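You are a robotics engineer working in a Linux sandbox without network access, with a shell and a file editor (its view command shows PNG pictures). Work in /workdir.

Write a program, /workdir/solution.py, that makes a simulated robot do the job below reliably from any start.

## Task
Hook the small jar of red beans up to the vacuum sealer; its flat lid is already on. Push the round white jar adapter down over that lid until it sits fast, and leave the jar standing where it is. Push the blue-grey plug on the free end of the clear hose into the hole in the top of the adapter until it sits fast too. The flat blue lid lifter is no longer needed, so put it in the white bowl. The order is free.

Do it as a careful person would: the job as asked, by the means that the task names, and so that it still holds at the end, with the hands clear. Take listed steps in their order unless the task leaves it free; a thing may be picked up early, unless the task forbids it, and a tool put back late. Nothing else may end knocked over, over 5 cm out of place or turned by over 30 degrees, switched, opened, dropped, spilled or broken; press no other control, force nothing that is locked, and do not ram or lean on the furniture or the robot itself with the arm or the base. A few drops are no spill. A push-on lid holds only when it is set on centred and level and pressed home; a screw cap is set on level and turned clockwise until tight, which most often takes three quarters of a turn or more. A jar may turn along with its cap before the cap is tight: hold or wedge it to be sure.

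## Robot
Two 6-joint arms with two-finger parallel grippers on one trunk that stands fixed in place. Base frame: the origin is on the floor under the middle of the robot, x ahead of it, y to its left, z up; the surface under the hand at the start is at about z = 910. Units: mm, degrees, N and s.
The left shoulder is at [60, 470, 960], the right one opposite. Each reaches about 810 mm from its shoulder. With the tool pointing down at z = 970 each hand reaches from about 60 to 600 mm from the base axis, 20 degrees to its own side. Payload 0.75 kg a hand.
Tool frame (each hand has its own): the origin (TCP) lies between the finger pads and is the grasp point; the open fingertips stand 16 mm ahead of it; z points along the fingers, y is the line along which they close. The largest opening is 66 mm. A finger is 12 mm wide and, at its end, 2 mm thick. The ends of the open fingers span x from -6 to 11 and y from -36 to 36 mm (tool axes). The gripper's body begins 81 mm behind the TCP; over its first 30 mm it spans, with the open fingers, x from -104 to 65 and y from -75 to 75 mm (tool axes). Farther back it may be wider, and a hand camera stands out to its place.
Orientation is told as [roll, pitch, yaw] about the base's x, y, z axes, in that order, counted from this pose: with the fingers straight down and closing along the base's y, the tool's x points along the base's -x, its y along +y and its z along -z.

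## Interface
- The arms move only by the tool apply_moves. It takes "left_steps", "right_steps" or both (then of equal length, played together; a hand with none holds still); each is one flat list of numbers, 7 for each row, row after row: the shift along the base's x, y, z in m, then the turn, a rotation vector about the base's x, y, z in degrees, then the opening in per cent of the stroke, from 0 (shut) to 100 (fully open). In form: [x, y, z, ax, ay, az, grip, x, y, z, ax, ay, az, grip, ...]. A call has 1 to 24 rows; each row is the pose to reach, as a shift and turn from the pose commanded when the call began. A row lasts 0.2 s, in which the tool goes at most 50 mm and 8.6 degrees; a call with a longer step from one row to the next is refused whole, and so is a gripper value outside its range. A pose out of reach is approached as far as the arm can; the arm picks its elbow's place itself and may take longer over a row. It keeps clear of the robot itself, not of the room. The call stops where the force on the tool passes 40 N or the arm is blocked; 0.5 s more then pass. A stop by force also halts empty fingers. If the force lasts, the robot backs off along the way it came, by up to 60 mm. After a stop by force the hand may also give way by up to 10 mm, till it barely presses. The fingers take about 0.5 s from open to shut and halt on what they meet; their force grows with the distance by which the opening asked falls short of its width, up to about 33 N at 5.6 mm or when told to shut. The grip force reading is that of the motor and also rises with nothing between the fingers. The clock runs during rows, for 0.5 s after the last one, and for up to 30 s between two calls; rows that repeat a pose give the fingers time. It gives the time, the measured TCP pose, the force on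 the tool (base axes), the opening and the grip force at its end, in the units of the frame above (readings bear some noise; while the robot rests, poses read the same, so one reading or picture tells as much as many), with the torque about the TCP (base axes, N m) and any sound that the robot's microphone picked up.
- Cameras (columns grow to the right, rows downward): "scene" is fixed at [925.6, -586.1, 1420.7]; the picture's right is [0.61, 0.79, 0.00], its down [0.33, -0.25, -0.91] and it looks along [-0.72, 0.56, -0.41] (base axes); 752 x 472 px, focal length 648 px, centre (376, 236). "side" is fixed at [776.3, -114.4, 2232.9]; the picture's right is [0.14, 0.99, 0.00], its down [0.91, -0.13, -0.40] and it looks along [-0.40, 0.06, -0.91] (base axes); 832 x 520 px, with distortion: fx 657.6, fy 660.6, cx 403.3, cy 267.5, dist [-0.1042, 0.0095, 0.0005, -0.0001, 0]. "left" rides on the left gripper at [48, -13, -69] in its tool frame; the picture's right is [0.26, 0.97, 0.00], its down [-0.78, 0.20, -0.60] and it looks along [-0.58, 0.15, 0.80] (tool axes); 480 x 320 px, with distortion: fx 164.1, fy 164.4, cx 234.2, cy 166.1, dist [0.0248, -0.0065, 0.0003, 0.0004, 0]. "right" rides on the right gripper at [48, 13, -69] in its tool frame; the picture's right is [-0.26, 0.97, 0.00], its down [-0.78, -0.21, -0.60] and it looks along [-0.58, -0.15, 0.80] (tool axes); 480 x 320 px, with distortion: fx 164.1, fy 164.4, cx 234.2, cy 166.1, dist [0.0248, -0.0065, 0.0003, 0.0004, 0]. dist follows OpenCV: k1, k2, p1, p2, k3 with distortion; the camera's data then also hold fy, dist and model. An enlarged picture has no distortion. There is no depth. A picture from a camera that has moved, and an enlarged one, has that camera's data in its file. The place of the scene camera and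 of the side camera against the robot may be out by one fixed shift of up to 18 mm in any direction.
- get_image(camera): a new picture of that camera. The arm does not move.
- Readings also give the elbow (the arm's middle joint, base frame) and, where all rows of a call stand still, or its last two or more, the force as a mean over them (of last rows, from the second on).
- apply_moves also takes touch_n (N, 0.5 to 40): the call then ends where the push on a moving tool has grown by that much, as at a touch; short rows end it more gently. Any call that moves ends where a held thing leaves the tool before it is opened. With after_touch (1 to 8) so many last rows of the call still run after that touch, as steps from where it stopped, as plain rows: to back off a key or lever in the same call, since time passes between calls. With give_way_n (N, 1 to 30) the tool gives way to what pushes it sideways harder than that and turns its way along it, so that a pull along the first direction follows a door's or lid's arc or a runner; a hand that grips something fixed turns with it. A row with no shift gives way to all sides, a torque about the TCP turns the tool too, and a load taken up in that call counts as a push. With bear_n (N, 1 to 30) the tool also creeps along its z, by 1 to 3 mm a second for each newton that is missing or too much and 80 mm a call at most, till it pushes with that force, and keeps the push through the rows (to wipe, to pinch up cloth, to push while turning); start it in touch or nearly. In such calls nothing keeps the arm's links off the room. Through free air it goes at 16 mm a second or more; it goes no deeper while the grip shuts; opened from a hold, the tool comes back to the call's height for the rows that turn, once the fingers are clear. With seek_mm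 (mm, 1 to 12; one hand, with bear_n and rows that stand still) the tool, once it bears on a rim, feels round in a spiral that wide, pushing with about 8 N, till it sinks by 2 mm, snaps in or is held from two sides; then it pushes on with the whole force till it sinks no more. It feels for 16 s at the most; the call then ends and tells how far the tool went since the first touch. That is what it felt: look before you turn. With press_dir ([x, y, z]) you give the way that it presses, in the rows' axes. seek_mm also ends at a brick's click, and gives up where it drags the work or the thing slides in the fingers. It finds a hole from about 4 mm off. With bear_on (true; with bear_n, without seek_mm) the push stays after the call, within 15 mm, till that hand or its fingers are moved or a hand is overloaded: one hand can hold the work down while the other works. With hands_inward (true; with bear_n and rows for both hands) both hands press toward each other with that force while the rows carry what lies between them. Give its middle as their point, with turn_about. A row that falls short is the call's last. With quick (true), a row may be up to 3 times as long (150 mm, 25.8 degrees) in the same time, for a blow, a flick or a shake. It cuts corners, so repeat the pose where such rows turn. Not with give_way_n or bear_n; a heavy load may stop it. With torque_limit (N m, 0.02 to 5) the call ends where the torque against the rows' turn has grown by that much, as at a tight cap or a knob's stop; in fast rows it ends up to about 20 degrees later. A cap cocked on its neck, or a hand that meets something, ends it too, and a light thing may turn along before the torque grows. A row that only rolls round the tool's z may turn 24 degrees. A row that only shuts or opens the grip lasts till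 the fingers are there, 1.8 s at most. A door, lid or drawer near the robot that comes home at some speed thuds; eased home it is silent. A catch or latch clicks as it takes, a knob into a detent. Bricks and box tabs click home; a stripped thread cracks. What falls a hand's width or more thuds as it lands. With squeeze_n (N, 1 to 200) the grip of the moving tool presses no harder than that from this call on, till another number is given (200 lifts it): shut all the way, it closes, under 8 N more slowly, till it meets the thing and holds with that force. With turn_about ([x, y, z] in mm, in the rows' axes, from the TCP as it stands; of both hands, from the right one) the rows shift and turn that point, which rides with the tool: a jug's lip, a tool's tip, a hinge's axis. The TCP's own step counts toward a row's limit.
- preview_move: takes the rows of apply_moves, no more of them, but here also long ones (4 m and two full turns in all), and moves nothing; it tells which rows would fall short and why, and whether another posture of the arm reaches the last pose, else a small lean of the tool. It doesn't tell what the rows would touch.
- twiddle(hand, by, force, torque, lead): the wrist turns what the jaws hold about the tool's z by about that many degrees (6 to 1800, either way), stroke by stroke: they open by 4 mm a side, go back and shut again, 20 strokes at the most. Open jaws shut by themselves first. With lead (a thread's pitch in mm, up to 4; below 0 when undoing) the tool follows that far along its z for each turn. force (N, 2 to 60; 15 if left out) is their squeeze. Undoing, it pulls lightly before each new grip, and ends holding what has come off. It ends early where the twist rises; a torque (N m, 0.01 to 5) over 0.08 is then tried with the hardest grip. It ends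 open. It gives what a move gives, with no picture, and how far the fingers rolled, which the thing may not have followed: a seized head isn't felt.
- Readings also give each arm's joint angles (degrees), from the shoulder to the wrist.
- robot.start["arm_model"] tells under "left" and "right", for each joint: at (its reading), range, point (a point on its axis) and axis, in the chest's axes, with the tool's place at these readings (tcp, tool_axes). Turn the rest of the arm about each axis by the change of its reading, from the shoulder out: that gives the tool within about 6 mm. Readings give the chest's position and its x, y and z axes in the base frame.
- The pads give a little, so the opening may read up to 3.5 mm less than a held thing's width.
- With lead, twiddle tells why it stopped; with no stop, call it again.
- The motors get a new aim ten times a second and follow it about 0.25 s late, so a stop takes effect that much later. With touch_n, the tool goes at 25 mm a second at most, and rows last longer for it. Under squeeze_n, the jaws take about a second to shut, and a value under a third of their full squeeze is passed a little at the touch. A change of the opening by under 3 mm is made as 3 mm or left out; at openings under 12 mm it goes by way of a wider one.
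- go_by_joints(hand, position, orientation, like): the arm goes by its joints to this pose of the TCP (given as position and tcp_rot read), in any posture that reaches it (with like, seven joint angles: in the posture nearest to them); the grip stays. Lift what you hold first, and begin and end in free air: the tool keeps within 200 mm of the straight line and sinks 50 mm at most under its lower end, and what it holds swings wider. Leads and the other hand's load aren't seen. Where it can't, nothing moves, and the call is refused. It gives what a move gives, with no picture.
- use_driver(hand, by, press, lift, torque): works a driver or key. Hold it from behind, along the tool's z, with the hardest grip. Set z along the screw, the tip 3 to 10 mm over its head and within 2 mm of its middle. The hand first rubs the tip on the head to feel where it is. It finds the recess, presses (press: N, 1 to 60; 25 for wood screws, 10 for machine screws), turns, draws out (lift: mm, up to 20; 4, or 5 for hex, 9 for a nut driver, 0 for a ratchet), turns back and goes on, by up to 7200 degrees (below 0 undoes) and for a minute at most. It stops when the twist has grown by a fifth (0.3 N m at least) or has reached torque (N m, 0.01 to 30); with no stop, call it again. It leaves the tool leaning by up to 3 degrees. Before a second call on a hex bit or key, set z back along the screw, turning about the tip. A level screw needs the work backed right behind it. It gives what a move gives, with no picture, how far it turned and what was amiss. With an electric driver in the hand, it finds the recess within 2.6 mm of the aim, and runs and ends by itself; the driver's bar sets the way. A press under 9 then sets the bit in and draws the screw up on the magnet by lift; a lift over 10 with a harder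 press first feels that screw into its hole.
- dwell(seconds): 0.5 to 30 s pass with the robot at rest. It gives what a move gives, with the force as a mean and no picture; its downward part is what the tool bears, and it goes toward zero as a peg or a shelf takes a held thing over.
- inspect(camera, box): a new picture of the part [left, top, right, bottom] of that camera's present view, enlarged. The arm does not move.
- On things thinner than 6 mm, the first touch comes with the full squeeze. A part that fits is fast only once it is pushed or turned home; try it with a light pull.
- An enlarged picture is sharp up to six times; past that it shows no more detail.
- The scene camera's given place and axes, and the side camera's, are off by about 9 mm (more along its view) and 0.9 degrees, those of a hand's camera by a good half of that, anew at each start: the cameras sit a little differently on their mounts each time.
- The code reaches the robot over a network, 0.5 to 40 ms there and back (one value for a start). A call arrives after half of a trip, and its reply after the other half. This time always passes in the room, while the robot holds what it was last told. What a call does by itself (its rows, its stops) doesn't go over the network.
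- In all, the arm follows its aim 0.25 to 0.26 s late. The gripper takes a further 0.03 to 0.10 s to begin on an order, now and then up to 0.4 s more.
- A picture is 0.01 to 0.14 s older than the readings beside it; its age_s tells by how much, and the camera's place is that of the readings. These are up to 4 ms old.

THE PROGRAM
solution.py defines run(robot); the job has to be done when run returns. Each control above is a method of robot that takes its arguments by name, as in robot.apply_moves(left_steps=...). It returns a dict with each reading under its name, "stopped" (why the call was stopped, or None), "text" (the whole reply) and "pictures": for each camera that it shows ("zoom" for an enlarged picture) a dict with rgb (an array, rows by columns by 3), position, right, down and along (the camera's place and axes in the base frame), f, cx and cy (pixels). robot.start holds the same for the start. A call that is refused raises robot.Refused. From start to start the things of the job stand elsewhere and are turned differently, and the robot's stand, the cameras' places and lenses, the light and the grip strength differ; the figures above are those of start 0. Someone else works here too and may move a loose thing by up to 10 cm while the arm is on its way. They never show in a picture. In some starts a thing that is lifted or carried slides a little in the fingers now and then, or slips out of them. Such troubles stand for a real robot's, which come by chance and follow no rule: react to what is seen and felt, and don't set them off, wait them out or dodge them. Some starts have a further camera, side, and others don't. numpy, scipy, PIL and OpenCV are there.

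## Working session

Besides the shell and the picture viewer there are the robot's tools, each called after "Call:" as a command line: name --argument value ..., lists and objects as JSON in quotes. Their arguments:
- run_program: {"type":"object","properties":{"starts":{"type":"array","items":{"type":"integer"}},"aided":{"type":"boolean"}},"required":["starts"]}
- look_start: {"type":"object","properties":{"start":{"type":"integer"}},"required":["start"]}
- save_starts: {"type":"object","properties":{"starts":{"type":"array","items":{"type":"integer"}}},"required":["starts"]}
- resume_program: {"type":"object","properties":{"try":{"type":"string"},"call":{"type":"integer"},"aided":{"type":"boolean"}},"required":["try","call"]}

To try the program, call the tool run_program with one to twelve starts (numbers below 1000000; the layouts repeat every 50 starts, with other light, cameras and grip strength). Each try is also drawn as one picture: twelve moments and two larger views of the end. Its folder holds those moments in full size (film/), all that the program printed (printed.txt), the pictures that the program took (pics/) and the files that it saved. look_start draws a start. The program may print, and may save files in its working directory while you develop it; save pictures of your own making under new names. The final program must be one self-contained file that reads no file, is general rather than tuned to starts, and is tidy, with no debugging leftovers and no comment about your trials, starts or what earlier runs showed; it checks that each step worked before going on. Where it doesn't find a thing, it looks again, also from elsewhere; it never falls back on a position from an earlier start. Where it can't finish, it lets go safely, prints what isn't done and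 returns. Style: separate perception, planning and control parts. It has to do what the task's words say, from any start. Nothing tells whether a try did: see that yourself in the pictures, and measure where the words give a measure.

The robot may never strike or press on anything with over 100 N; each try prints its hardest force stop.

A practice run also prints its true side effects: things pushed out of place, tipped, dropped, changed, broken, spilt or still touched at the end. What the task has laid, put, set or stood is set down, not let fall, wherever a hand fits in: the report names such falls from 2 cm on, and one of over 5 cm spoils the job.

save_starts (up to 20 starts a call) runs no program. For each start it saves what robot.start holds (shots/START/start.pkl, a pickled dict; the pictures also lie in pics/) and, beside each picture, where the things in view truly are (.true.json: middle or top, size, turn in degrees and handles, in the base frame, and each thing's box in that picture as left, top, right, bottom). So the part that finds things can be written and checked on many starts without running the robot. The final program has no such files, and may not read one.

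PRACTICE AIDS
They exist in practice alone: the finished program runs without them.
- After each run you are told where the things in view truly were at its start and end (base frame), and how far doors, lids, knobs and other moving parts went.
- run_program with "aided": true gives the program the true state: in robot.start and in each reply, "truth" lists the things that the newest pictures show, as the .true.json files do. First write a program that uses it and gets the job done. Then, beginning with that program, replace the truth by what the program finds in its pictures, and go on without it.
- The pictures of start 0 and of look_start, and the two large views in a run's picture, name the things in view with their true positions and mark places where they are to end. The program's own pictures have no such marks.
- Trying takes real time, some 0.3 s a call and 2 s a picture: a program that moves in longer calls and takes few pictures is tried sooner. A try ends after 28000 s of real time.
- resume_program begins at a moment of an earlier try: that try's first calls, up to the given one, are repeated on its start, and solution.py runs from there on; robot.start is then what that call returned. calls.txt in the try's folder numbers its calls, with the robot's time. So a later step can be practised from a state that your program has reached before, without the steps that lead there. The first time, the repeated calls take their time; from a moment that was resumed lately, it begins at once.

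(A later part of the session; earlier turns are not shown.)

Call:
run_program --starts '[757,761,769,770,772,773,774,775,777,778,780,781]'

```text
start 757: the program ran to its end; ended at 296 s after 188 calls; force stops 0; side effects: none; picture: runs/053_start757/film.png
truly, at the start (base frame, mm): sealed bean jar middle [375.0, 125.0, 971.0], turned -86.0 degrees; jar sealer adapter middle [400.0, -16.0, 936.0], turned 11.0 degrees; lid lifter middle [259.0, -57.0, 919.0], turned 94.0 degrees; used dish top [454.0, -280.0, 918.0], turned 150.0 degrees; sealed bean jar lid middle [375.0, 125.0, 1032.0], turned -156.0 degrees; grey hose plug middle [442.0, 239.0, 916.0], turned -78.0 degrees; used dish middle [454.0, -280.0, 944.0], turned 150.0 degrees; spare jar lid middle [545.0, -485.0, 912.0], turned -50.0 degrees; clear hose middle [609.0, 190.0, 956.0]; top right unit drawer middle [457.0, -555.0, 781.0], slid to 0.0 (shut 0.0, open 475.0); empty pint jar middle [590.0, -700.0, 971.0], turned -80.0 degrees
truly, at the end (base frame, mm): sealed bean jar middle [375.0, 125.0, 971.0], turned -86.0 degrees; jar sealer adapter middle [375.0, 125.0, 1044.0], turned -3.0 degrees; lid lifter middle [455.0, -282.0, 956.0], turned 93.0 degrees; used dish top [455.0, -282.0, 918.0], turned 149.0 degrees; used dish middle [455.0, -282.0, 944.0], turned 149.0 degrees; spare jar lid middle [545.0, -485.0, 912.0], turned -50.0 degrees; grey hose plug middle [375.0, 125.0, 1077.0], turned 79.0 degrees; kitchen scale tare button middle [464.0, 725.0, 929.0], slid to -0.0 (shut 0.0, open 2.0); sealed bean jar lid middle [375.0, 125.0, 1032.0], turned -155.0 degrees; empty pint jar middle [590.0, -700.0, 971.0], turned -80.0 degrees; clear hose middle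 [563.0, 162.0, 1067.0]; dehydrator timer dial middle [661.0, 675.0, 1020.0], turned to 0.0 degrees (shut 0.0, open 270.0)
truly, parts that move: top right unit drawer slides from 0 (shut) to 475 (open) mm: 0 at the start, 0 to 0 on the way, 0 at the end; kitchen scale tare button slides from 0 (shut) to 2 (open) mm: -0 at the start, -0 to -0 on the way, -0 at the end; dehydrator timer dial turns from 0 (shut) to 270 (open) degrees: 0 at the start, 0 to 0 on the way, 0 at the end; sealer lock lever turns from 0 (shut) to 75 (open) degrees: 0 at the start, 0 to 0 on the way, -0 at the end; sealer lid turns from 0 (shut) to 100 (open) degrees: -0 at the start, -0 to -0 on the way, -0 at the end; right middle cupboard door turns from 0 (shut) to 108 (open) degrees: 0 at the start, 0 to 0 on the way, 0 at the end; stop button slides from 0 (shut) to 2 (open) mm: -0 at the start, -0 to -0 on the way, -0 at the end; seal button slides from 0 (shut) to 2 (open) mm: -0 at the start, -0 to -0 on the way, -0 at the end

start 761: the program ran to its end; ended at 334 s after 196 calls; force stops 0; side effects: none; picture: runs/053_start761/film.png
truly, at the start (base frame, mm): sealed bean jar middle [388.0, 136.0, 971.0], turned -20.0 degrees; jar sealer adapter middle [518.0, 84.0, 936.0], turned -166.0 degrees; lid lifter middle [363.0, 17.0, 919.0], turned 13.0 degrees; used dish top [407.0, -258.0, 918.0], turned -28.0 degrees; sealed bean jar lid middle [388.0, 136.0, 1032.0], turned -90.0 degrees; used dish middle [407.0, -258.0, 944.0], turned -28.0 degrees; grey hose plug middle [492.0, 289.0, 916.0], turned -78.0 degrees; spare jar lid middle [595.0, -435.0, 912.0], turned -50.0 degrees; top right unit drawer middle [507.0, -505.0, 781.0], slid to 0.0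 (shut 0.0, open 475.0); empty pint jar middle [640.0, -650.0, 971.0], turned -80.0 degrees
truly, at the end (base frame, mm): sealed bean jar middle [389.0, 136.0, 971.0], turned -20.0 degrees; jar sealer adapter middle [389.0, 136.0, 1044.0], turned -146.0 degrees; lid lifter middle [407.0, -258.0, 957.0], turned 13.0 degrees; used dish top [408.0, -257.0, 918.0], turned -27.0 degrees; used dish middle [408.0, -257.0, 944.0], turned -27.0 degrees; grey hose plug middle [389.0, 136.0, 1077.0], turned 84.0 degrees; sealed bean jar lid middle [389.0, 136.0, 1032.0], turned -88.0 degrees; spare jar lid middle [595.0, -435.0, 912.0], turned -50.0 degrees; clear hose middle [590.0, 194.0, 1070.0]; empty pint jar middle [640.0, -650.0, 971.0], turned -80.0 degrees; top right unit drawer middle [507.0, -505.0, 781.0], slid to 0.0 (shut 0.0, open 475.0); bent used jar lid middle [575.0, -728.0, 914.0], turned 110.0 degrees
truly, parts that move: top right unit drawer slides from 0 (shut) to 475 (open) mm: 0 at the start, 0 to 0 on the way, 0 at the end; sealer lid turns from 0 (shut) to 100 (open) degrees: -0 at the start, -0 to -0 on the way, -0 at the end; vacuum button slides from 0 (shut) to 2 (open) mm: -0 at the start, -0 to -0 on the way, -0 at the end; right middle cupboard door turns from 0 (shut) to 108 (open) degrees: 0 at the start, 0 to 0 on the way, 0 at the end; sealer lock lever turns from 0 (shut) to 75 (open) degrees: 0 at the start, 0 to 0 on the way, 0 at the end; second right unit drawer slides from 0 (shut) to 475 (open) mm: 0 at the start, 0 to 0 on the way, 0 at the end

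start 769: the program ran to its end; ended at 365 s after 253 calls; force stops 0; side effects: none; picture: runs/053_start769/film.png
truly, at the start (base frame, mm): sealed bean jar middle [393.0, 193.0, 971.0], turned 3.0 degrees; jar sealer adapter middle [412.0, 37.0, 936.0], turned 77.0 degrees; lid lifter middle [467.0, -90.0, 919.0], turned -169.0 degrees; used dish top [474.0, -261.0, 918.0], turned -28.0 degrees; sealed bean jar lid middle [393.0, 193.0, 1032.0], turned -67.0 degrees; used dish middle [474.0, -261.0, 944.0], turned -28.0 degrees; grey hose plug middle [492.0, 289.0, 916.0], turned -78.0 degrees
truly, at the end (base frame, mm): sealed bean jar middle [393.0, 193.0, 971.0], turned -1.0 degrees; jar sealer adapter middle [393.0, 193.0, 1044.0], turned 75.0 degrees; lid lifter middle [473.0, -260.0, 957.0], turned -170.0 degrees; used dish top [474.0, -261.0, 918.0], turned -28.0 degrees; grey hose plug middle [393.0, 193.0, 1077.0], turned 72.0 degrees; sealed bean jar lid middle [393.0, 193.0, 1032.0], turned -69.0 degrees; used dish middle [474.0, -261.0, 944.0], turned -28.0 degrees; spare jar lid middle [595.0, -435.0, 912.0], turned -50.0 degrees; clear hose middle [594.0, 220.0, 1069.0]; empty pint jar middle [640.0, -650.0, 971.0], turned -80.0 degrees; top right unit drawer middle [507.0, -505.0, 781.0], slid to 0.0 (shut 0.0, open 475.0); kitchen scale tare button middle [514.0, 775.0, 929.0], slid to -0.0 (shut 0.0, open 2.0); bent used jar lid middle [575.0, -728.0, 914.0], turned 110.0 degrees
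truly, parts that move: top right unit drawer slides from 0 (shut) to 475 (open) mm: 0 at the start, 0 to 0 on the way, 0 at the end; sealer lock lever turns from 0 (shut) to 75 (open) degrees: 0 at the start, 0 to 0 on the way, -0 at the end; sealer lid turns from 0 (shut) to 100 (open) degrees: -0 at the start, -0 to -0 on the way, -0 at the end; stop button slides from 0 (shut) to 2 (open) mm: -0 at the start, -0 to -0 on the way, -0 at the end; seal button slides from 0 (shut) to 2 (open) mm: -0 at the start, -0 to -0 on the way, -0 at the end; vacuum button slides from 0 (shut) to 2 (open) mm: -0 at the start, -0 to -0 on the way, -0 at the end; second right unit drawer slides from 0 (shut) to 475 (open) mm: 0 at the start, 0 to 0 on the way, 0 at the end; kitchen scale tare button slides from 0 (shut) to 2 (open) mm: -0 at the start, -0 to -0 on the way, -0 at the end

start 770: the program ran to its end; ended at 394 s after 235 calls; force stops 0; side effects: none; picture: runs/053_start770/film.png
truly, at the start (base frame, mm): sealed bean jar middle [331.0, 63.0, 971.0], turned -145.0 degrees; jar sealer adapter middle [342.0, -104.0, 936.0], turned 155.0 degrees; lid lifter middle [275.0, -321.0, 919.0], turned -160.0 degrees; used dish top [496.0, -335.0, 918.0], turned 15.0 degrees; sealed bean jar lid middle [331.0, 63.0, 1032.0], turned 145.0 degrees; kitchen scale tare button middle [464.0, 625.0, 929.0], slid to -0.0 (shut 0.0, open 2.0); used dish middle [496.0, -335.0, 944.0], turned 15.0 degrees; dehydrator timer dial middle [661.0, 575.0, 1020.0], turned to 0.0 degrees (shut 0.0, open 270.0); kitchen scale middle [550.0, 680.0, 919.0], turned -90.0 degrees; grey hose plug middle [442.0, 139.0, 916.0], turned -78.0 degrees; dehydrator heat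 dial middle [661.0, 680.0, 1020.0], turned to 0.0 degrees (shut 0.0, open 180.0)
truly, at the end (base frame, mm): sealed bean jar middle [332.0, 62.0, 971.0], turned -145.0 degrees; jar sealer adapter middle [332.0, 62.0, 1044.0], turned 139.0 degrees; lid lifter middle [497.0, -335.0, 956.0], turned -159.0 degrees; used dish top [496.0, -335.0, 918.0], turned 15.0 degrees; used dish middle [496.0, -335.0, 944.0], turned 15.0 degrees; kitchen scale tare button middle [464.0, 625.0, 929.0], slid to -0.0 (shut 0.0, open 2.0); spare jar lid middle [545.0, -585.0, 912.0], turned -50.0 degrees; dehydrator timer dial middle [661.0, 575.0, 1020.0], turned to 0.0 degrees (shut 0.0, open 270.0); kitchen scale middle [550.0, 680.0, 919.0], turned -90.0 degrees; grey hose plug middle [333.0, 63.0, 1077.0], turned 64.0 degrees; dehydrator heat dial middle [661.0, 680.0, 1020.0], turned to 0.0 degrees (shut 0.0, open 180.0); sealed bean jar lid middle [332.0, 62.0, 1032.0], turned 146.0 degrees
truly, parts that move: kitchen scale tare button slides from 0 (shut) to 2 (open) mm: -0 at the start, -0 to -0 on the way, -0 at the end; dehydrator timer dial turns from 0 (shut) to 270 (open) degrees: 0 at the start, 0 to 0 on the way, 0 at the end; dehydrator heat dial turns from 0 (shut) to 180 (open) degrees: 0 at the start, 0 to 0 on the way, 0 at the end; sealer lock lever turns from 0 (shut) to 75 (open) degrees: 0 at the start, 0 to 0 on the way, 0 at the end; stop button slides from 0 (shut) to 2 (open) mm: -0 at the start, -0 to -0 on the way, -0 at the end; seal button slides from 0 (shut) to 2 (open) mm: -0 at the start, -0 to -0 on the way, -0 at the end; vacuum button slides from 0 (shut) to 2 (open) mm: -0 at the start, -0 to -0 on the way, -0 at the end; sealer lid turns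 from 0 (shut) to 100 (open) degrees: -0 at the start, -0 to -0 on the way, -0 at the end
Trouble: the right arm was stopped in row 4 (right hand): the held thing left the tool; the commanded pose is now the measured one

start 772: the program ran to its end; ended at 307 s after 188 calls; force stops 0; side effects: none; picture: runs/053_start772/film.png
truly, at the start (base frame, mm): sealed bean jar middle [355.0, 42.0, 971.0], turned -73.0 degrees; jar sealer adapter middle [497.0, 45.0, 936.0], turned 160.0 degrees; lid lifter middle [463.0, -86.0, 919.0], turned 161.0 degrees; used dish top [303.0, -263.0, 918.0], turned -153.0 degrees; sealed bean jar lid middle [355.0, 42.0, 1032.0], turned -143.0 degrees; used dish middle [303.0, -263.0, 944.0], turned -153.0 degrees; grey hose plug middle [442.0, 289.0, 916.0], turned -78.0 degrees; clear hose middle [609.0, 240.0, 956.0]
truly, at the end (base frame, mm): sealed bean jar middle [355.0, 41.0, 971.0], turned -73.0 degrees; jar sealer adapter middle [355.0, 41.0, 1044.0], turned 165.0 degrees; lid lifter middle [303.0, -262.0, 957.0], turned 161.0 degrees; used dish top [303.0, -262.0, 918.0], turned -153.0 degrees; used dish middle [303.0, -262.0, 944.0], turned -153.0 degrees; spare jar lid middle [545.0, -435.0, 912.0], turned -50.0 degrees; empty pint jar middle [590.0, -650.0, 971.0], turned -80.0 degrees; clear hose middle [546.0, 144.0, 1069.0]; bent used jar lid middle [525.0, -728.0, 914.0], turned 110.0 degrees; grey hose plug middle [356.0, 42.0, 1077.0], turned 72.0 degrees
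truly, parts that move: dehydrator timer dial turns from 0 (shut) to 270 (open) degrees: 0 at the start, 0 to 0 on the way, 0 at the end; top right unit drawer slides from 0 (shut) to 475 (open) mm: 0 at the start, 0 to 0 on the way, 0 at the end; sealer lid turns from 0 (shut) to 100 (open) degrees: -0 at the start, -0 to -0 on the way, -0 at the end; vacuum button slides from 0 (shut) to 2 (open) mm: -0 at the start, -0 to -0 on the way, -0 at the end; sealer lock lever turns from 0 (shut) to 75 (open) degrees: 0 at the start, 0 to 0 on the way, -0 at the end; seal button slides from 0 (shut) to 2 (open) mm: -0 at the start, -0 to -0 on the way, -0 at the end; stop button slides from 0 (shut) to 2 (open) mm: -0 at the start, -0 to -0 on the way, -0 at the end

start 773: the program ran to its end; ended at 320 s after 229 calls; force stops 0; side effects: none; picture: runs/053_start773/film.png
truly, at the start (base frame, mm): sealed bean jar middle [325.0, 98.0, 971.0], turned 20.0 degrees; jar sealer adapter middle [465.0, 121.0, 936.0], turned -28.0 degrees; lid lifter middle [321.0, -46.0, 919.0], turned 172.0 degrees; used dish top [354.0, -192.0, 918.0], turned -127.0 degrees; sealed bean jar lid middle [325.0, 98.0, 1032.0], turned -50.0 degrees; grey hose plug middle [442.0, 339.0, 916.0], turned -78.0 degrees; used dish middle [354.0, -192.0, 944.0], turned -127.0 degrees; spare jar lid middle [545.0, -385.0, 912.0], turned -50.0 degrees; empty pint jar middle [590.0, -600.0, 971.0], turned -80.0 degrees; clear hose middle [609.0, 290.0, 956.0]; bent used jar lid middle [525.0, -678.0, 914.0], turned 110.0 degrees; top right unit drawer middle [457.0, -455.0, 781.0], slid to 0.0 (shut 0.0, open 475.0)
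truly, at the end (base frame, mm): sealed bean jar middle [324.0, 98.0, 971.0], turned 21.0 degrees; jar sealer adapter middle [324.0, 98.0, 1044.0], turned -25.0 degrees; lid lifter middle [355.0, -191.0, 956.0], turned 172.0 degrees; used dish top [354.0, -192.0, 918.0], turned -127.0 degrees; spare jar lid middle [545.0, -385.0, 912.0], turned -50.0 degrees; used dish middle [354.0, -192.0, 944.0], turned -127.0 degrees; clear hose middle [524.0, 193.0, 1066.0]; empty pint jar middle [590.0, -600.0, 971.0], turned -80.0 degrees; grey hose plug middle [325.0, 99.0, 1077.0], turned 75.0 degrees; bent used jar lid middle [525.0, -678.0, 914.0], turned 110.0 degrees; sealed bean jar lid middle [324.0, 98.0, 1032.0], turned -47.0 degrees; top right unit drawer middle [457.0, -455.0, 781.0], slid to 0.0 (shut 0.0, open 475.0); screw band middle [685.0, 472.0, 919.0], turned -90.0 degrees
truly, parts that move: top right unit drawer slides from 0 (shut) to 475 (open) mm: 0 at the start, 0 to 0 on the way, 0 at the end; kitchen scale tare button slides from 0 (shut) to 2 (open) mm: -0 at the start, -0 to -0 on the way, -0 at the end; sealer lid turns from 0 (shut) to 100 (open) degrees: -0 at the start, -0 to -0 on the way, -0 at the end; sealer lock lever turns from 0 (shut) to 75 (open) degrees: 0 at the start, 0 to 0 on the way, 0 at the end; right middle cupboard door turns from 0 (shut) to 108 (open) degrees: 0 at the start, 0 to 0 on the way, 0 at the end; second right unit drawer slides from 0 (shut) to 475 (open) mm: 0 at the start, 0 to 0 on the way, 0 at the end; vacuum button slides from 0 (shut) to 2 (open) mm: -0 at the start, -0 to -0 on the way, -0 at the end; seal button slides from 0 (shut) to 2 (open) mm: -0 at the start, -0 to -0 on the way, -0 at the end

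start 774: the program ran to its end; ended at 426 s after 256 calls; force stops 0; side effects: none; picture: runs/053_start774/film.png
truly, at the start (base frame, mm): sealed bean jar middle [333.0, 158.0, 971.0], turned -120.0 degrees; jar sealer adapter middle [399.0, -85.0, 936.0], turned -139.0 degrees; lid lifter middle [319.0, 52.0, 919.0], turned 18.0 degrees; used dish top [327.0, -271.0, 918.0], turned -16.0 degrees; sealed bean jar lid middle [333.0, 158.0, 1032.0], turned 170.0 degrees; used dish middle [327.0, -271.0, 944.0], turned -16.0 degrees; grey hose plug middle [442.0, 289.0, 916.0], turned -78.0 degrees; clear hose middle [609.0, 240.0, 956.0]
truly, at the end (base frame, mm): sealed bean jar middle [334.0, 158.0, 971.0], turned -120.0 degrees; jar sealer adapter middle [334.0, 158.0, 1044.0], turned -139.0 degrees; lid lifter middle [327.0, -270.0, 956.0], turned 20.0 degrees; used dish top [328.0, -270.0, 918.0], turned -16.0 degrees; used dish middle [328.0, -270.0, 944.0], turned -16.0 degrees; grey hose plug middle [334.0, 159.0, 1077.0], turned 72.0 degrees; spare jar lid middle [545.0, -435.0, 912.0], turned -50.0 degrees; sealed bean jar lid middle [334.0, 158.0, 1032.0], turned 171.0 degrees; clear hose middle [538.0, 204.0, 1070.0]; empty pint jar middle [590.0, -650.0, 971.0], turned -80.0 degrees; kitchen scale tare button middle [464.0, 775.0, 929.0], slid to -0.0 (shut 0.0, open 2.0); screw band middle [685.0, 422.0, 919.0], turned -90.0 degrees
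truly, parts that move: kitchen scale tare button slides from 0 (shut) to 2 (open) mm: -0 at the start, -0 to -0 on the way, -0 at the end; top right unit drawer slides from 0 (shut) to 475 (open) mm: 0 at the start, 0 to 0 on the way, 0 at the end; sealer lock lever turns from 0 (shut) to 75 (open) degrees: 0 at the start, 0 to 0 on the way, 0 at the end; sealer lid turns from 0 (shut) to 100 (open) degrees: -0 at the start, -0 to -0 on the way, -0 at the end; seal button slides from 0 (shut) to 2 (open) mm: -0 at the start, -0 to -0 on the way, -0 at the end; stop button slides from 0 (shut) to 2 (open) mm: -0 at the start, -0 to -0 on the way, -0 at the end; right middle cupboard door turns from 0 (shut) to 108 (open) degrees: 0 at the start, 0 to 0 on the way, 0 at the end; second right unit drawer slides from 0 (shut) to 475 (open) mm: 0 at the start, 0 to 0 on the way, 0 at the end

start 775: the program ran to its end; ended at 389 s after 233 calls; force stops 0; side effects: none; picture: runs/053_start775/film.png
truly, at the start (base frame, mm): sealed bean jar middle [329.0, 37.0, 971.0], turned 22.0 degrees; jar sealer adapter middle [462.0, 55.0, 936.0], turned -98.0 degrees; lid lifter middle [302.0, -95.0, 919.0], turned -148.0 degrees; used dish top [321.0, -268.0, 918.0], turned 131.0 degrees; sealed bean jar lid middle [329.0, 37.0, 1032.0], turned -48.0 degrees; used dish middle [321.0, -268.0, 944.0], turned 131.0 degrees; grey hose plug middle [442.0, 239.0, 916.0], turned -78.0 degrees; clear hose middle [609.0, 190.0, 956.0]
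truly, at the end (base frame, mm): sealed bean jar middle [336.0, 43.0, 971.0], turned 23.0 degrees; jar sealer adapter middle [336.0, 43.0, 1044.0], turned -96.0 degrees; lid lifter middle [322.0, -268.0, 956.0], turned -148.0 degrees; used dish top [321.0, -268.0, 918.0], turned 131.0 degrees; used dish middle [321.0, -268.0, 944.0], turned 131.0 degrees; spare jar lid middle [545.0, -485.0, 912.0], turned -50.0 degrees; kitchen scale tare button middle [464.0, 725.0, 929.0], slid to -0.0 (shut 0.0, open 2.0); empty pint jar middle [590.0, -700.0, 971.0], turned -80.0 degrees; dehydrator timer dial middle [661.0, 675.0, 1020.0], turned to 0.0 degrees (shut 0.0, open 270.0); clear hose middle [537.0, 120.0, 1069.0]; grey hose plug middle [337.0, 44.0, 1077.0], turned 73.0 degrees
truly, parts that move: kitchen scale tare button slides from 0 (shut) to 2 (open) mm: -0 at the start, -0 to -0 on the way, -0 at the end; dehydrator timer dial turns from 0 (shut) to 270 (open) degrees: 0 at the start, 0 to 0 on the way, 0 at the end; top right unit drawer slides from 0 (shut) to 475 (open) mm: 0 at the start, 0 to 0 on the way, 0 at the end; sealer lid turns from 0 (shut) to 100 (open) degrees: -0 at the start, -0 to -0 on the way, -0 at the end; vacuum button slides from 0 (shut) to 2 (open) mm: -0 at the start, -0 to -0 on the way, -0 at the end; sealer lock lever turns from 0 (shut) to 75 (open) degrees: 0 at the start, 0 to 0 on the way, 0 at the end; right middle cupboard door turns from 0 (shut) to 108 (open) degrees: 0 at the start, 0 to 0 on the way, 0 at the end

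start 777: the program ran to its end; ended at 303 s after 188 calls; force stops 0; side effects: none; picture: runs/053_start777/film.png
truly, at the start (base frame, mm): sealed bean jar middle [338.0, 191.0, 971.0], turned 18.0 degrees; jar sealer adapter middle [443.0, 61.0, 936.0], turned -165.0 degrees; lid lifter middle [283.0, -104.0, 919.0], turned 86.0 degrees; used dish top [468.0, -119.0, 918.0], turned -141.0 degrees; sealed bean jar lid middle [338.0, 191.0, 1032.0], turned -52.0 degrees; grey hose plug middle [442.0, 389.0, 916.0], turned -78.0 degrees; empty pint jar middle [590.0, -550.0, 971.0], turned -80.0 degrees; bent used jar lid middle [525.0, -628.0, 914.0], turned 110.0 degrees; spare jar lid middle [545.0, -335.0, 912.0], turned -50.0 degrees; clear hose middle [609.0, 340.0, 956.0]; top right unit drawer middle [457.0, -405.0, 781.0], slid to 0.0 (shut 0.0, open 475.0); used dish middle [468.0, -119.0, 944.0], turned -141.0 degrees; vacuum sealer plug middle [680.0, -688.0, 1052.0], turned 180.0 degrees
truly, at the end (base frame, mm): sealed bean jar middle [338.0, 191.0, 971.0], turned 18.0 degrees; jar sealer adapter middle [338.0, 191.0, 1044.0], turned -164.0 degrees; lid lifter middle [467.0, -119.0, 956.0], turned 55.0 degrees; used dish top [468.0, -119.0, 918.0], turned -141.0 degrees; grey hose plug middle [339.0, 191.0, 1077.0], turned 85.0 degrees; clear hose middle [539.0, 271.0, 1069.0]; sealed bean jar lid middle [338.0, 191.0, 1032.0], turned -51.0 degrees; empty pint jar middle [590.0, -550.0, 971.0], turned -80.0 degrees; bent used jar lid middle [525.0, -628.0, 914.0], turned 110.0 degrees; spare jar lid middle [545.0, -335.0, 912.0], turned -50.0 degrees; top right unit drawer middle [457.0, -405.0, 781.0], slid to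 0.0 (shut 0.0, open 475.0); vacuum sealer plug middle [680.0, -688.0, 1052.0], turned 180.0 degrees; screw band middle [685.0, 522.0, 919.0], turned -90.0 degrees; dial middle [705.0, -560.0, 958.0], turned to 0.0 degrees (shut 0.0, open 355.0); used dish middle [468.0, -119.0, 944.0], turned -141.0 degrees; flat jar lid middle [685.0, 522.0, 912.0], turned 70.0 degrees
truly, parts that move: top right unit drawer slides from 0 (shut) to 475 (open) mm: 0 at the start, 0 to 0 on the way, 0 at the end; sealer lock lever turns from 0 (shut) to 75 (open) degrees: 0 at the start, 0 to 0 on the way, -0 at the end; stop button slides from 0 (shut) to 2 (open) mm: -0 at the start, -0 to -0 on the way, -0 at the end; seal button slides from 0 (shut) to 2 (open) mm: -0 at the start, -0 to -0 on the way, -0 at the end; dial turns from 0 (shut) to 355 (open) degrees: 0 at the start, 0 to 0 on the way, 0 at the end; sealer lid turns from 0 (shut) to 100 (open) degrees: -0 at the start, -0 to -0 on the way, -0 at the end; vacuum button slides from 0 (shut) to 2 (open) mm: -0 at the start, -0 to -0 on the way, -0 at the end

start 778: the program ran to its end; ended at 483 s after 326 calls; force stops 0; side effects: none; picture: runs/053_start778/film.png
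truly, at the start (base frame, mm): sealed bean jar middle [378.0, 246.0, 971.0], turned -7.0 degrees; jar sealer adapter middle [497.0, 51.0, 936.0], turned -95.0 degrees; lid lifter middle [388.0, 25.0, 919.0], turned 104.0 degrees; used dish top [470.0, -221.0, 918.0], turned 27.0 degrees; sealed bean jar lid middle [378.0, 246.0, 1032.0], turned -77.0 degrees; grey hose plug middle [442.0, 339.0, 916.0], turned -78.0 degrees; spare jar lid middle [545.0, -385.0, 912.0], turned -50.0 degrees; used dish middle [470.0, -221.0, 944.0], turned 27.0 degrees; empty pint jar middle [590.0, -600.0, 971.0], turned -80.0 degrees; clear hose middle [609.0, 290.0, 956.0]; bent used jar lid middle [525.0, -678.0, 914.0], turned 110.0 degrees; top right unit drawer middle [457.0, -455.0, 781.0], slid to 0.0 (shut 0.0, open 475.0)
truly, at the end (base frame, mm): sealed bean jar middle [377.0, 252.0, 971.0], turned -5.0 degrees; jar sealer adapter middle [377.0, 252.0, 1044.0], turned -95.0 degrees; lid lifter middle [468.0, -228.0, 957.0], turned 78.0 degrees; used dish top [468.0, -226.0, 918.0], turned 28.0 degrees; grey hose plug middle [377.0, 253.0, 1077.0], turned 74.0 degrees; sealed bean jar lid middle [377.0, 252.0, 1032.0], turned -73.0 degrees; clear hose middle [564.0, 273.0, 1066.0]; spare jar lid middle [545.0, -385.0, 912.0], turned -50.0 degrees; empty pint jar middle [590.0, -600.0, 971.0], turned -80.0 degrees; used dish middle [468.0, -226.0, 944.0], turned 28.0 degrees; bent used jar lid middle [525.0, -678.0, 914.0], turned 110.0 degrees; screw band middle [685.0, 472.0, 919.0], turned -90.0 degrees
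truly, parts that move: top right unit drawer slides from 0 (shut) to 475 (open) mm: 0 at the start, 0 to 0 on the way, 0 at the end; sealer lock lever turns from 0 (shut) to 75 (open) degrees: 0 at the start, 0 to 0 on the way, -0 at the end; sealer lid turns from 0 (shut) to 100 (open) degrees: -0 at the start, -0 to -0 on the way, -0 at the end; vacuum button slides from 0 (shut) to 2 (open) mm: -0 at the start, -0 to -0 on the way, -0 at the end; seal button slides from 0 (shut) to 2 (open) mm: -0 at the start, -0 to -0 on the way, -0 at the end; stop button slides from 0 (shut) to 2 (open) mm: -0 at the start, -0 to -0 on the way, -0 at the end; right middle cupboard door turns from 0 (shut) to 108 (open) degrees: 0 at the start, 0 to 0 on the way, 0 at the end; kitchen scale tare button slides from 0 (shut) to 2 (open) mm: -0 at the start, -0 to -0 on the way, -0 at the end
Trouble: the right arm was stopped in row 6 (right hand): the held thing left the tool; the commanded pose is now the measured one

start 780: the program ran to its end; ended at 353 s after 220 calls; force stops 0; side effects: none; picture: runs/053_start780/film.png
truly, at the start (base frame, mm): sealed bean jar middle [320.0, 273.0, 971.0], turned 101.0 degrees; jar sealer adapter middle [500.0, 6.0, 936.0], turned -104.0 degrees; lid lifter middle [277.0, 30.0, 919.0], turned -42.0 degrees; used dish top [385.0, -198.0, 918.0], turned 52.0 degrees; sealed bean jar lid middle [320.0, 273.0, 1032.0], turned 32.0 degrees; grey hose plug middle [442.0, 389.0, 916.0], turned -78.0 degrees; empty pint jar middle [590.0, -550.0, 971.0], turned -80.0 degrees; used dish middle [385.0, -198.0, 944.0], turned 52.0 degrees; bent used jar lid middle [525.0, -628.0, 914.0], turned 110.0 degrees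; spare jar lid middle [545.0, -335.0, 912.0], turned -50.0 degrees; clear hose middle [609.0, 340.0, 956.0]; top right unit drawer middle [457.0, -405.0, 781.0], slid to 0.0 (shut 0.0, open 475.0); vacuum sealer plug middle [680.0, -688.0, 1052.0], turned 180.0 degrees
truly, at the end (base frame, mm): sealed bean jar middle [320.0, 272.0, 971.0], turned 102.0 degrees; jar sealer adapter middle [320.0, 272.0, 1044.0], turned -118.0 degrees; lid lifter middle [384.0, -198.0, 956.0], turned -57.0 degrees; used dish top [385.0, -199.0, 918.0], turned 52.0 degrees; grey hose plug middle [321.0, 272.0, 1077.0], turned 70.0 degrees; sealed bean jar lid middle [320.0, 272.0, 1032.0], turned 34.0 degrees; clear hose middle [531.0, 308.0, 1067.0]; empty pint jar middle [590.0, -550.0, 971.0], turned -80.0 degrees; bent used jar lid middle [525.0, -628.0, 914.0], turned 110.0 degrees; used dish middle [385.0, -199.0, 944.0], turned 52.0 degrees; spare jar lid middle [545.0, -335.0, 912.0], turned -50.0 degrees; vacuum sealer plug middle [680.0, -688.0, 1052.0], turned 180.0 degrees; dial middle [705.0, -560.0, 958.0], turned to 0.0 degrees (shut 0.0, open 355.0); screw band middle [685.0, 522.0, 919.0], turned -90.0 degrees
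truly, parts that move: top right unit drawer slides from 0 (shut) to 475 (open) mm: 0 at the start, 0 to 0 on the way, 0 at the end; dial turns from 0 (shut) to 355 (open) degrees: 0 at the start, 0 to 0 on the way, 0 at the end; sealer lid turns from 0 (shut) to 100 (open) degrees: -0 at the start, -0 to -0 on the way, -0 at the end; sealer lock lever turns from 0 (shut) to 75 (open) degrees: 0 at the start, 0 to 0 on the way, -0 at the end; vacuum button slides from 0 (shut) to 2 (open) mm: -0 at the start, -0 to -0 on the way, -0 at the end; right middle cupboard door turns from 0 (shut) to 108 (open) degrees: 0 at the start, 0 to 0 on the way, 0 at the end; seal button slides from 0 (shut) to 2 (open) mm: -0 at the start, -0 to -0 on the way, -0 at the end; stop button slides from 0 (shut) to 2 (open) mm: -0 at the start, -0 to -0 on the way, -0 at the end

start 781: the program ran to its end; ended at 375 s after 224 calls; force stops 0; side effects: none; picture: runs/053_start781/film.png
truly, at the start (base frame, mm): sealed bean jar middle [375.0, 202.0, 971.0], turned -18.0 degrees; jar sealer adapter middle [367.0, 71.0, 936.0], turned 9.0 degrees; lid lifter middle [434.0, -36.0, 919.0], turned 163.0 degrees; used dish top [440.0, -229.0, 918.0], turned -34.0 degrees; sealed bean jar lid middle [375.0, 202.0, 1032.0], turned -88.0 degrees; grey hose plug middle [442.0, 339.0, 916.0], turned -78.0 degrees; used dish middle [440.0, -229.0, 944.0], turned -34.0 degrees; spare jar lid middle [545.0, -385.0, 912.0], turned -50.0 degrees; empty pint jar middle [590.0, -600.0, 971.0], turned -80.0 degrees; clear hose middle [609.0, 290.0, 956.0]; bent used jar lid middle [525.0, -678.0, 914.0], turned 110.0 degrees; top right unit drawer middle [457.0,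 -455.0, 781.0], slid to 0.0 (shut 0.0, open 475.0)
truly, at the end (base frame, mm): sealed bean jar middle [375.0, 201.0, 971.0], turned -18.0 degrees; jar sealer adapter middle [375.0, 201.0, 1044.0], turned 8.0 degrees; lid lifter middle [440.0, -229.0, 956.0], turned 162.0 degrees; used dish top [440.0, -229.0, 918.0], turned -34.0 degrees; grey hose plug middle [375.0, 201.0, 1077.0], turned 77.0 degrees; sealed bean jar lid middle [375.0, 201.0, 1032.0], turned -86.0 degrees; clear hose middle [561.0, 250.0, 1068.0]; spare jar lid middle [545.0, -385.0, 912.0], turned -50.0 degrees; used dish middle [440.0, -229.0, 944.0], turned -34.0 degrees; empty pint jar middle [590.0, -600.0, 971.0], turned -80.0 degrees; bent used jar lid middle [525.0, -678.0, 914.0], turned 110.0 degrees
truly, parts that move: top right unit drawer slides from 0 (shut) to 475 (open) mm: 0 at the start, 0 to 0 on the way, 0 at the end; sealer lock lever turns from 0 (shut) to 75 (open) degrees: 0 at the start, 0 to 0 on the way, -0 at the end; sealer lid turns from 0 (shut) to 100 (open) degrees: -0 at the start, -0 to -0 on the way, -0 at the end; vacuum button slides from 0 (shut) to 2 (open) mm: -0 at the start, -0 to -0 on the way, -0 at the end; stop button slides from 0 (shut) to 2 (open) mm: -0 at the start, -0 to -0 on the way, -0 at the end; seal button slides from 0 (shut) to 2 (open) mm: -0 at the start, -0 to -0 on the way, -0 at the end; dial turns from 0 (shut) to 355 (open) degrees: 0 at the start, 0 to 0 on the way, 0 at the end; second right unit drawer slides from 0 (shut) to 475 (open) mm: 0 at the start, 0 to 0 on the way, 0 at the end
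```

```bash
cd /workdir && cmp solution.py solution_final_051.py && echo "solution.py is the tested build" && grep -c dbg solution.py; df -h /workdir | tail -1; grep -H . runs/05[123]_start*/printed.txt | cut -c1-170
```

```text
solution.py is the tested build
0
/dev/vda        252G   18G   64G  22% /
runs/051_start701/printed.txt:Trouble: the right arm was stopped in row 5 (right hand): the held thing left the tool; the commanded pose is now the measured one
runs/053_start770/printed.txt:Trouble: the right arm was stopped in row 4 (right hand): the held thing left the tool; the commanded pose is now the measured one
runs/053_start778/printed.txt:Trouble: the right arm was stopped in row 6 (right hand): the held thing left the tool; the commanded pose is now the measured one
```

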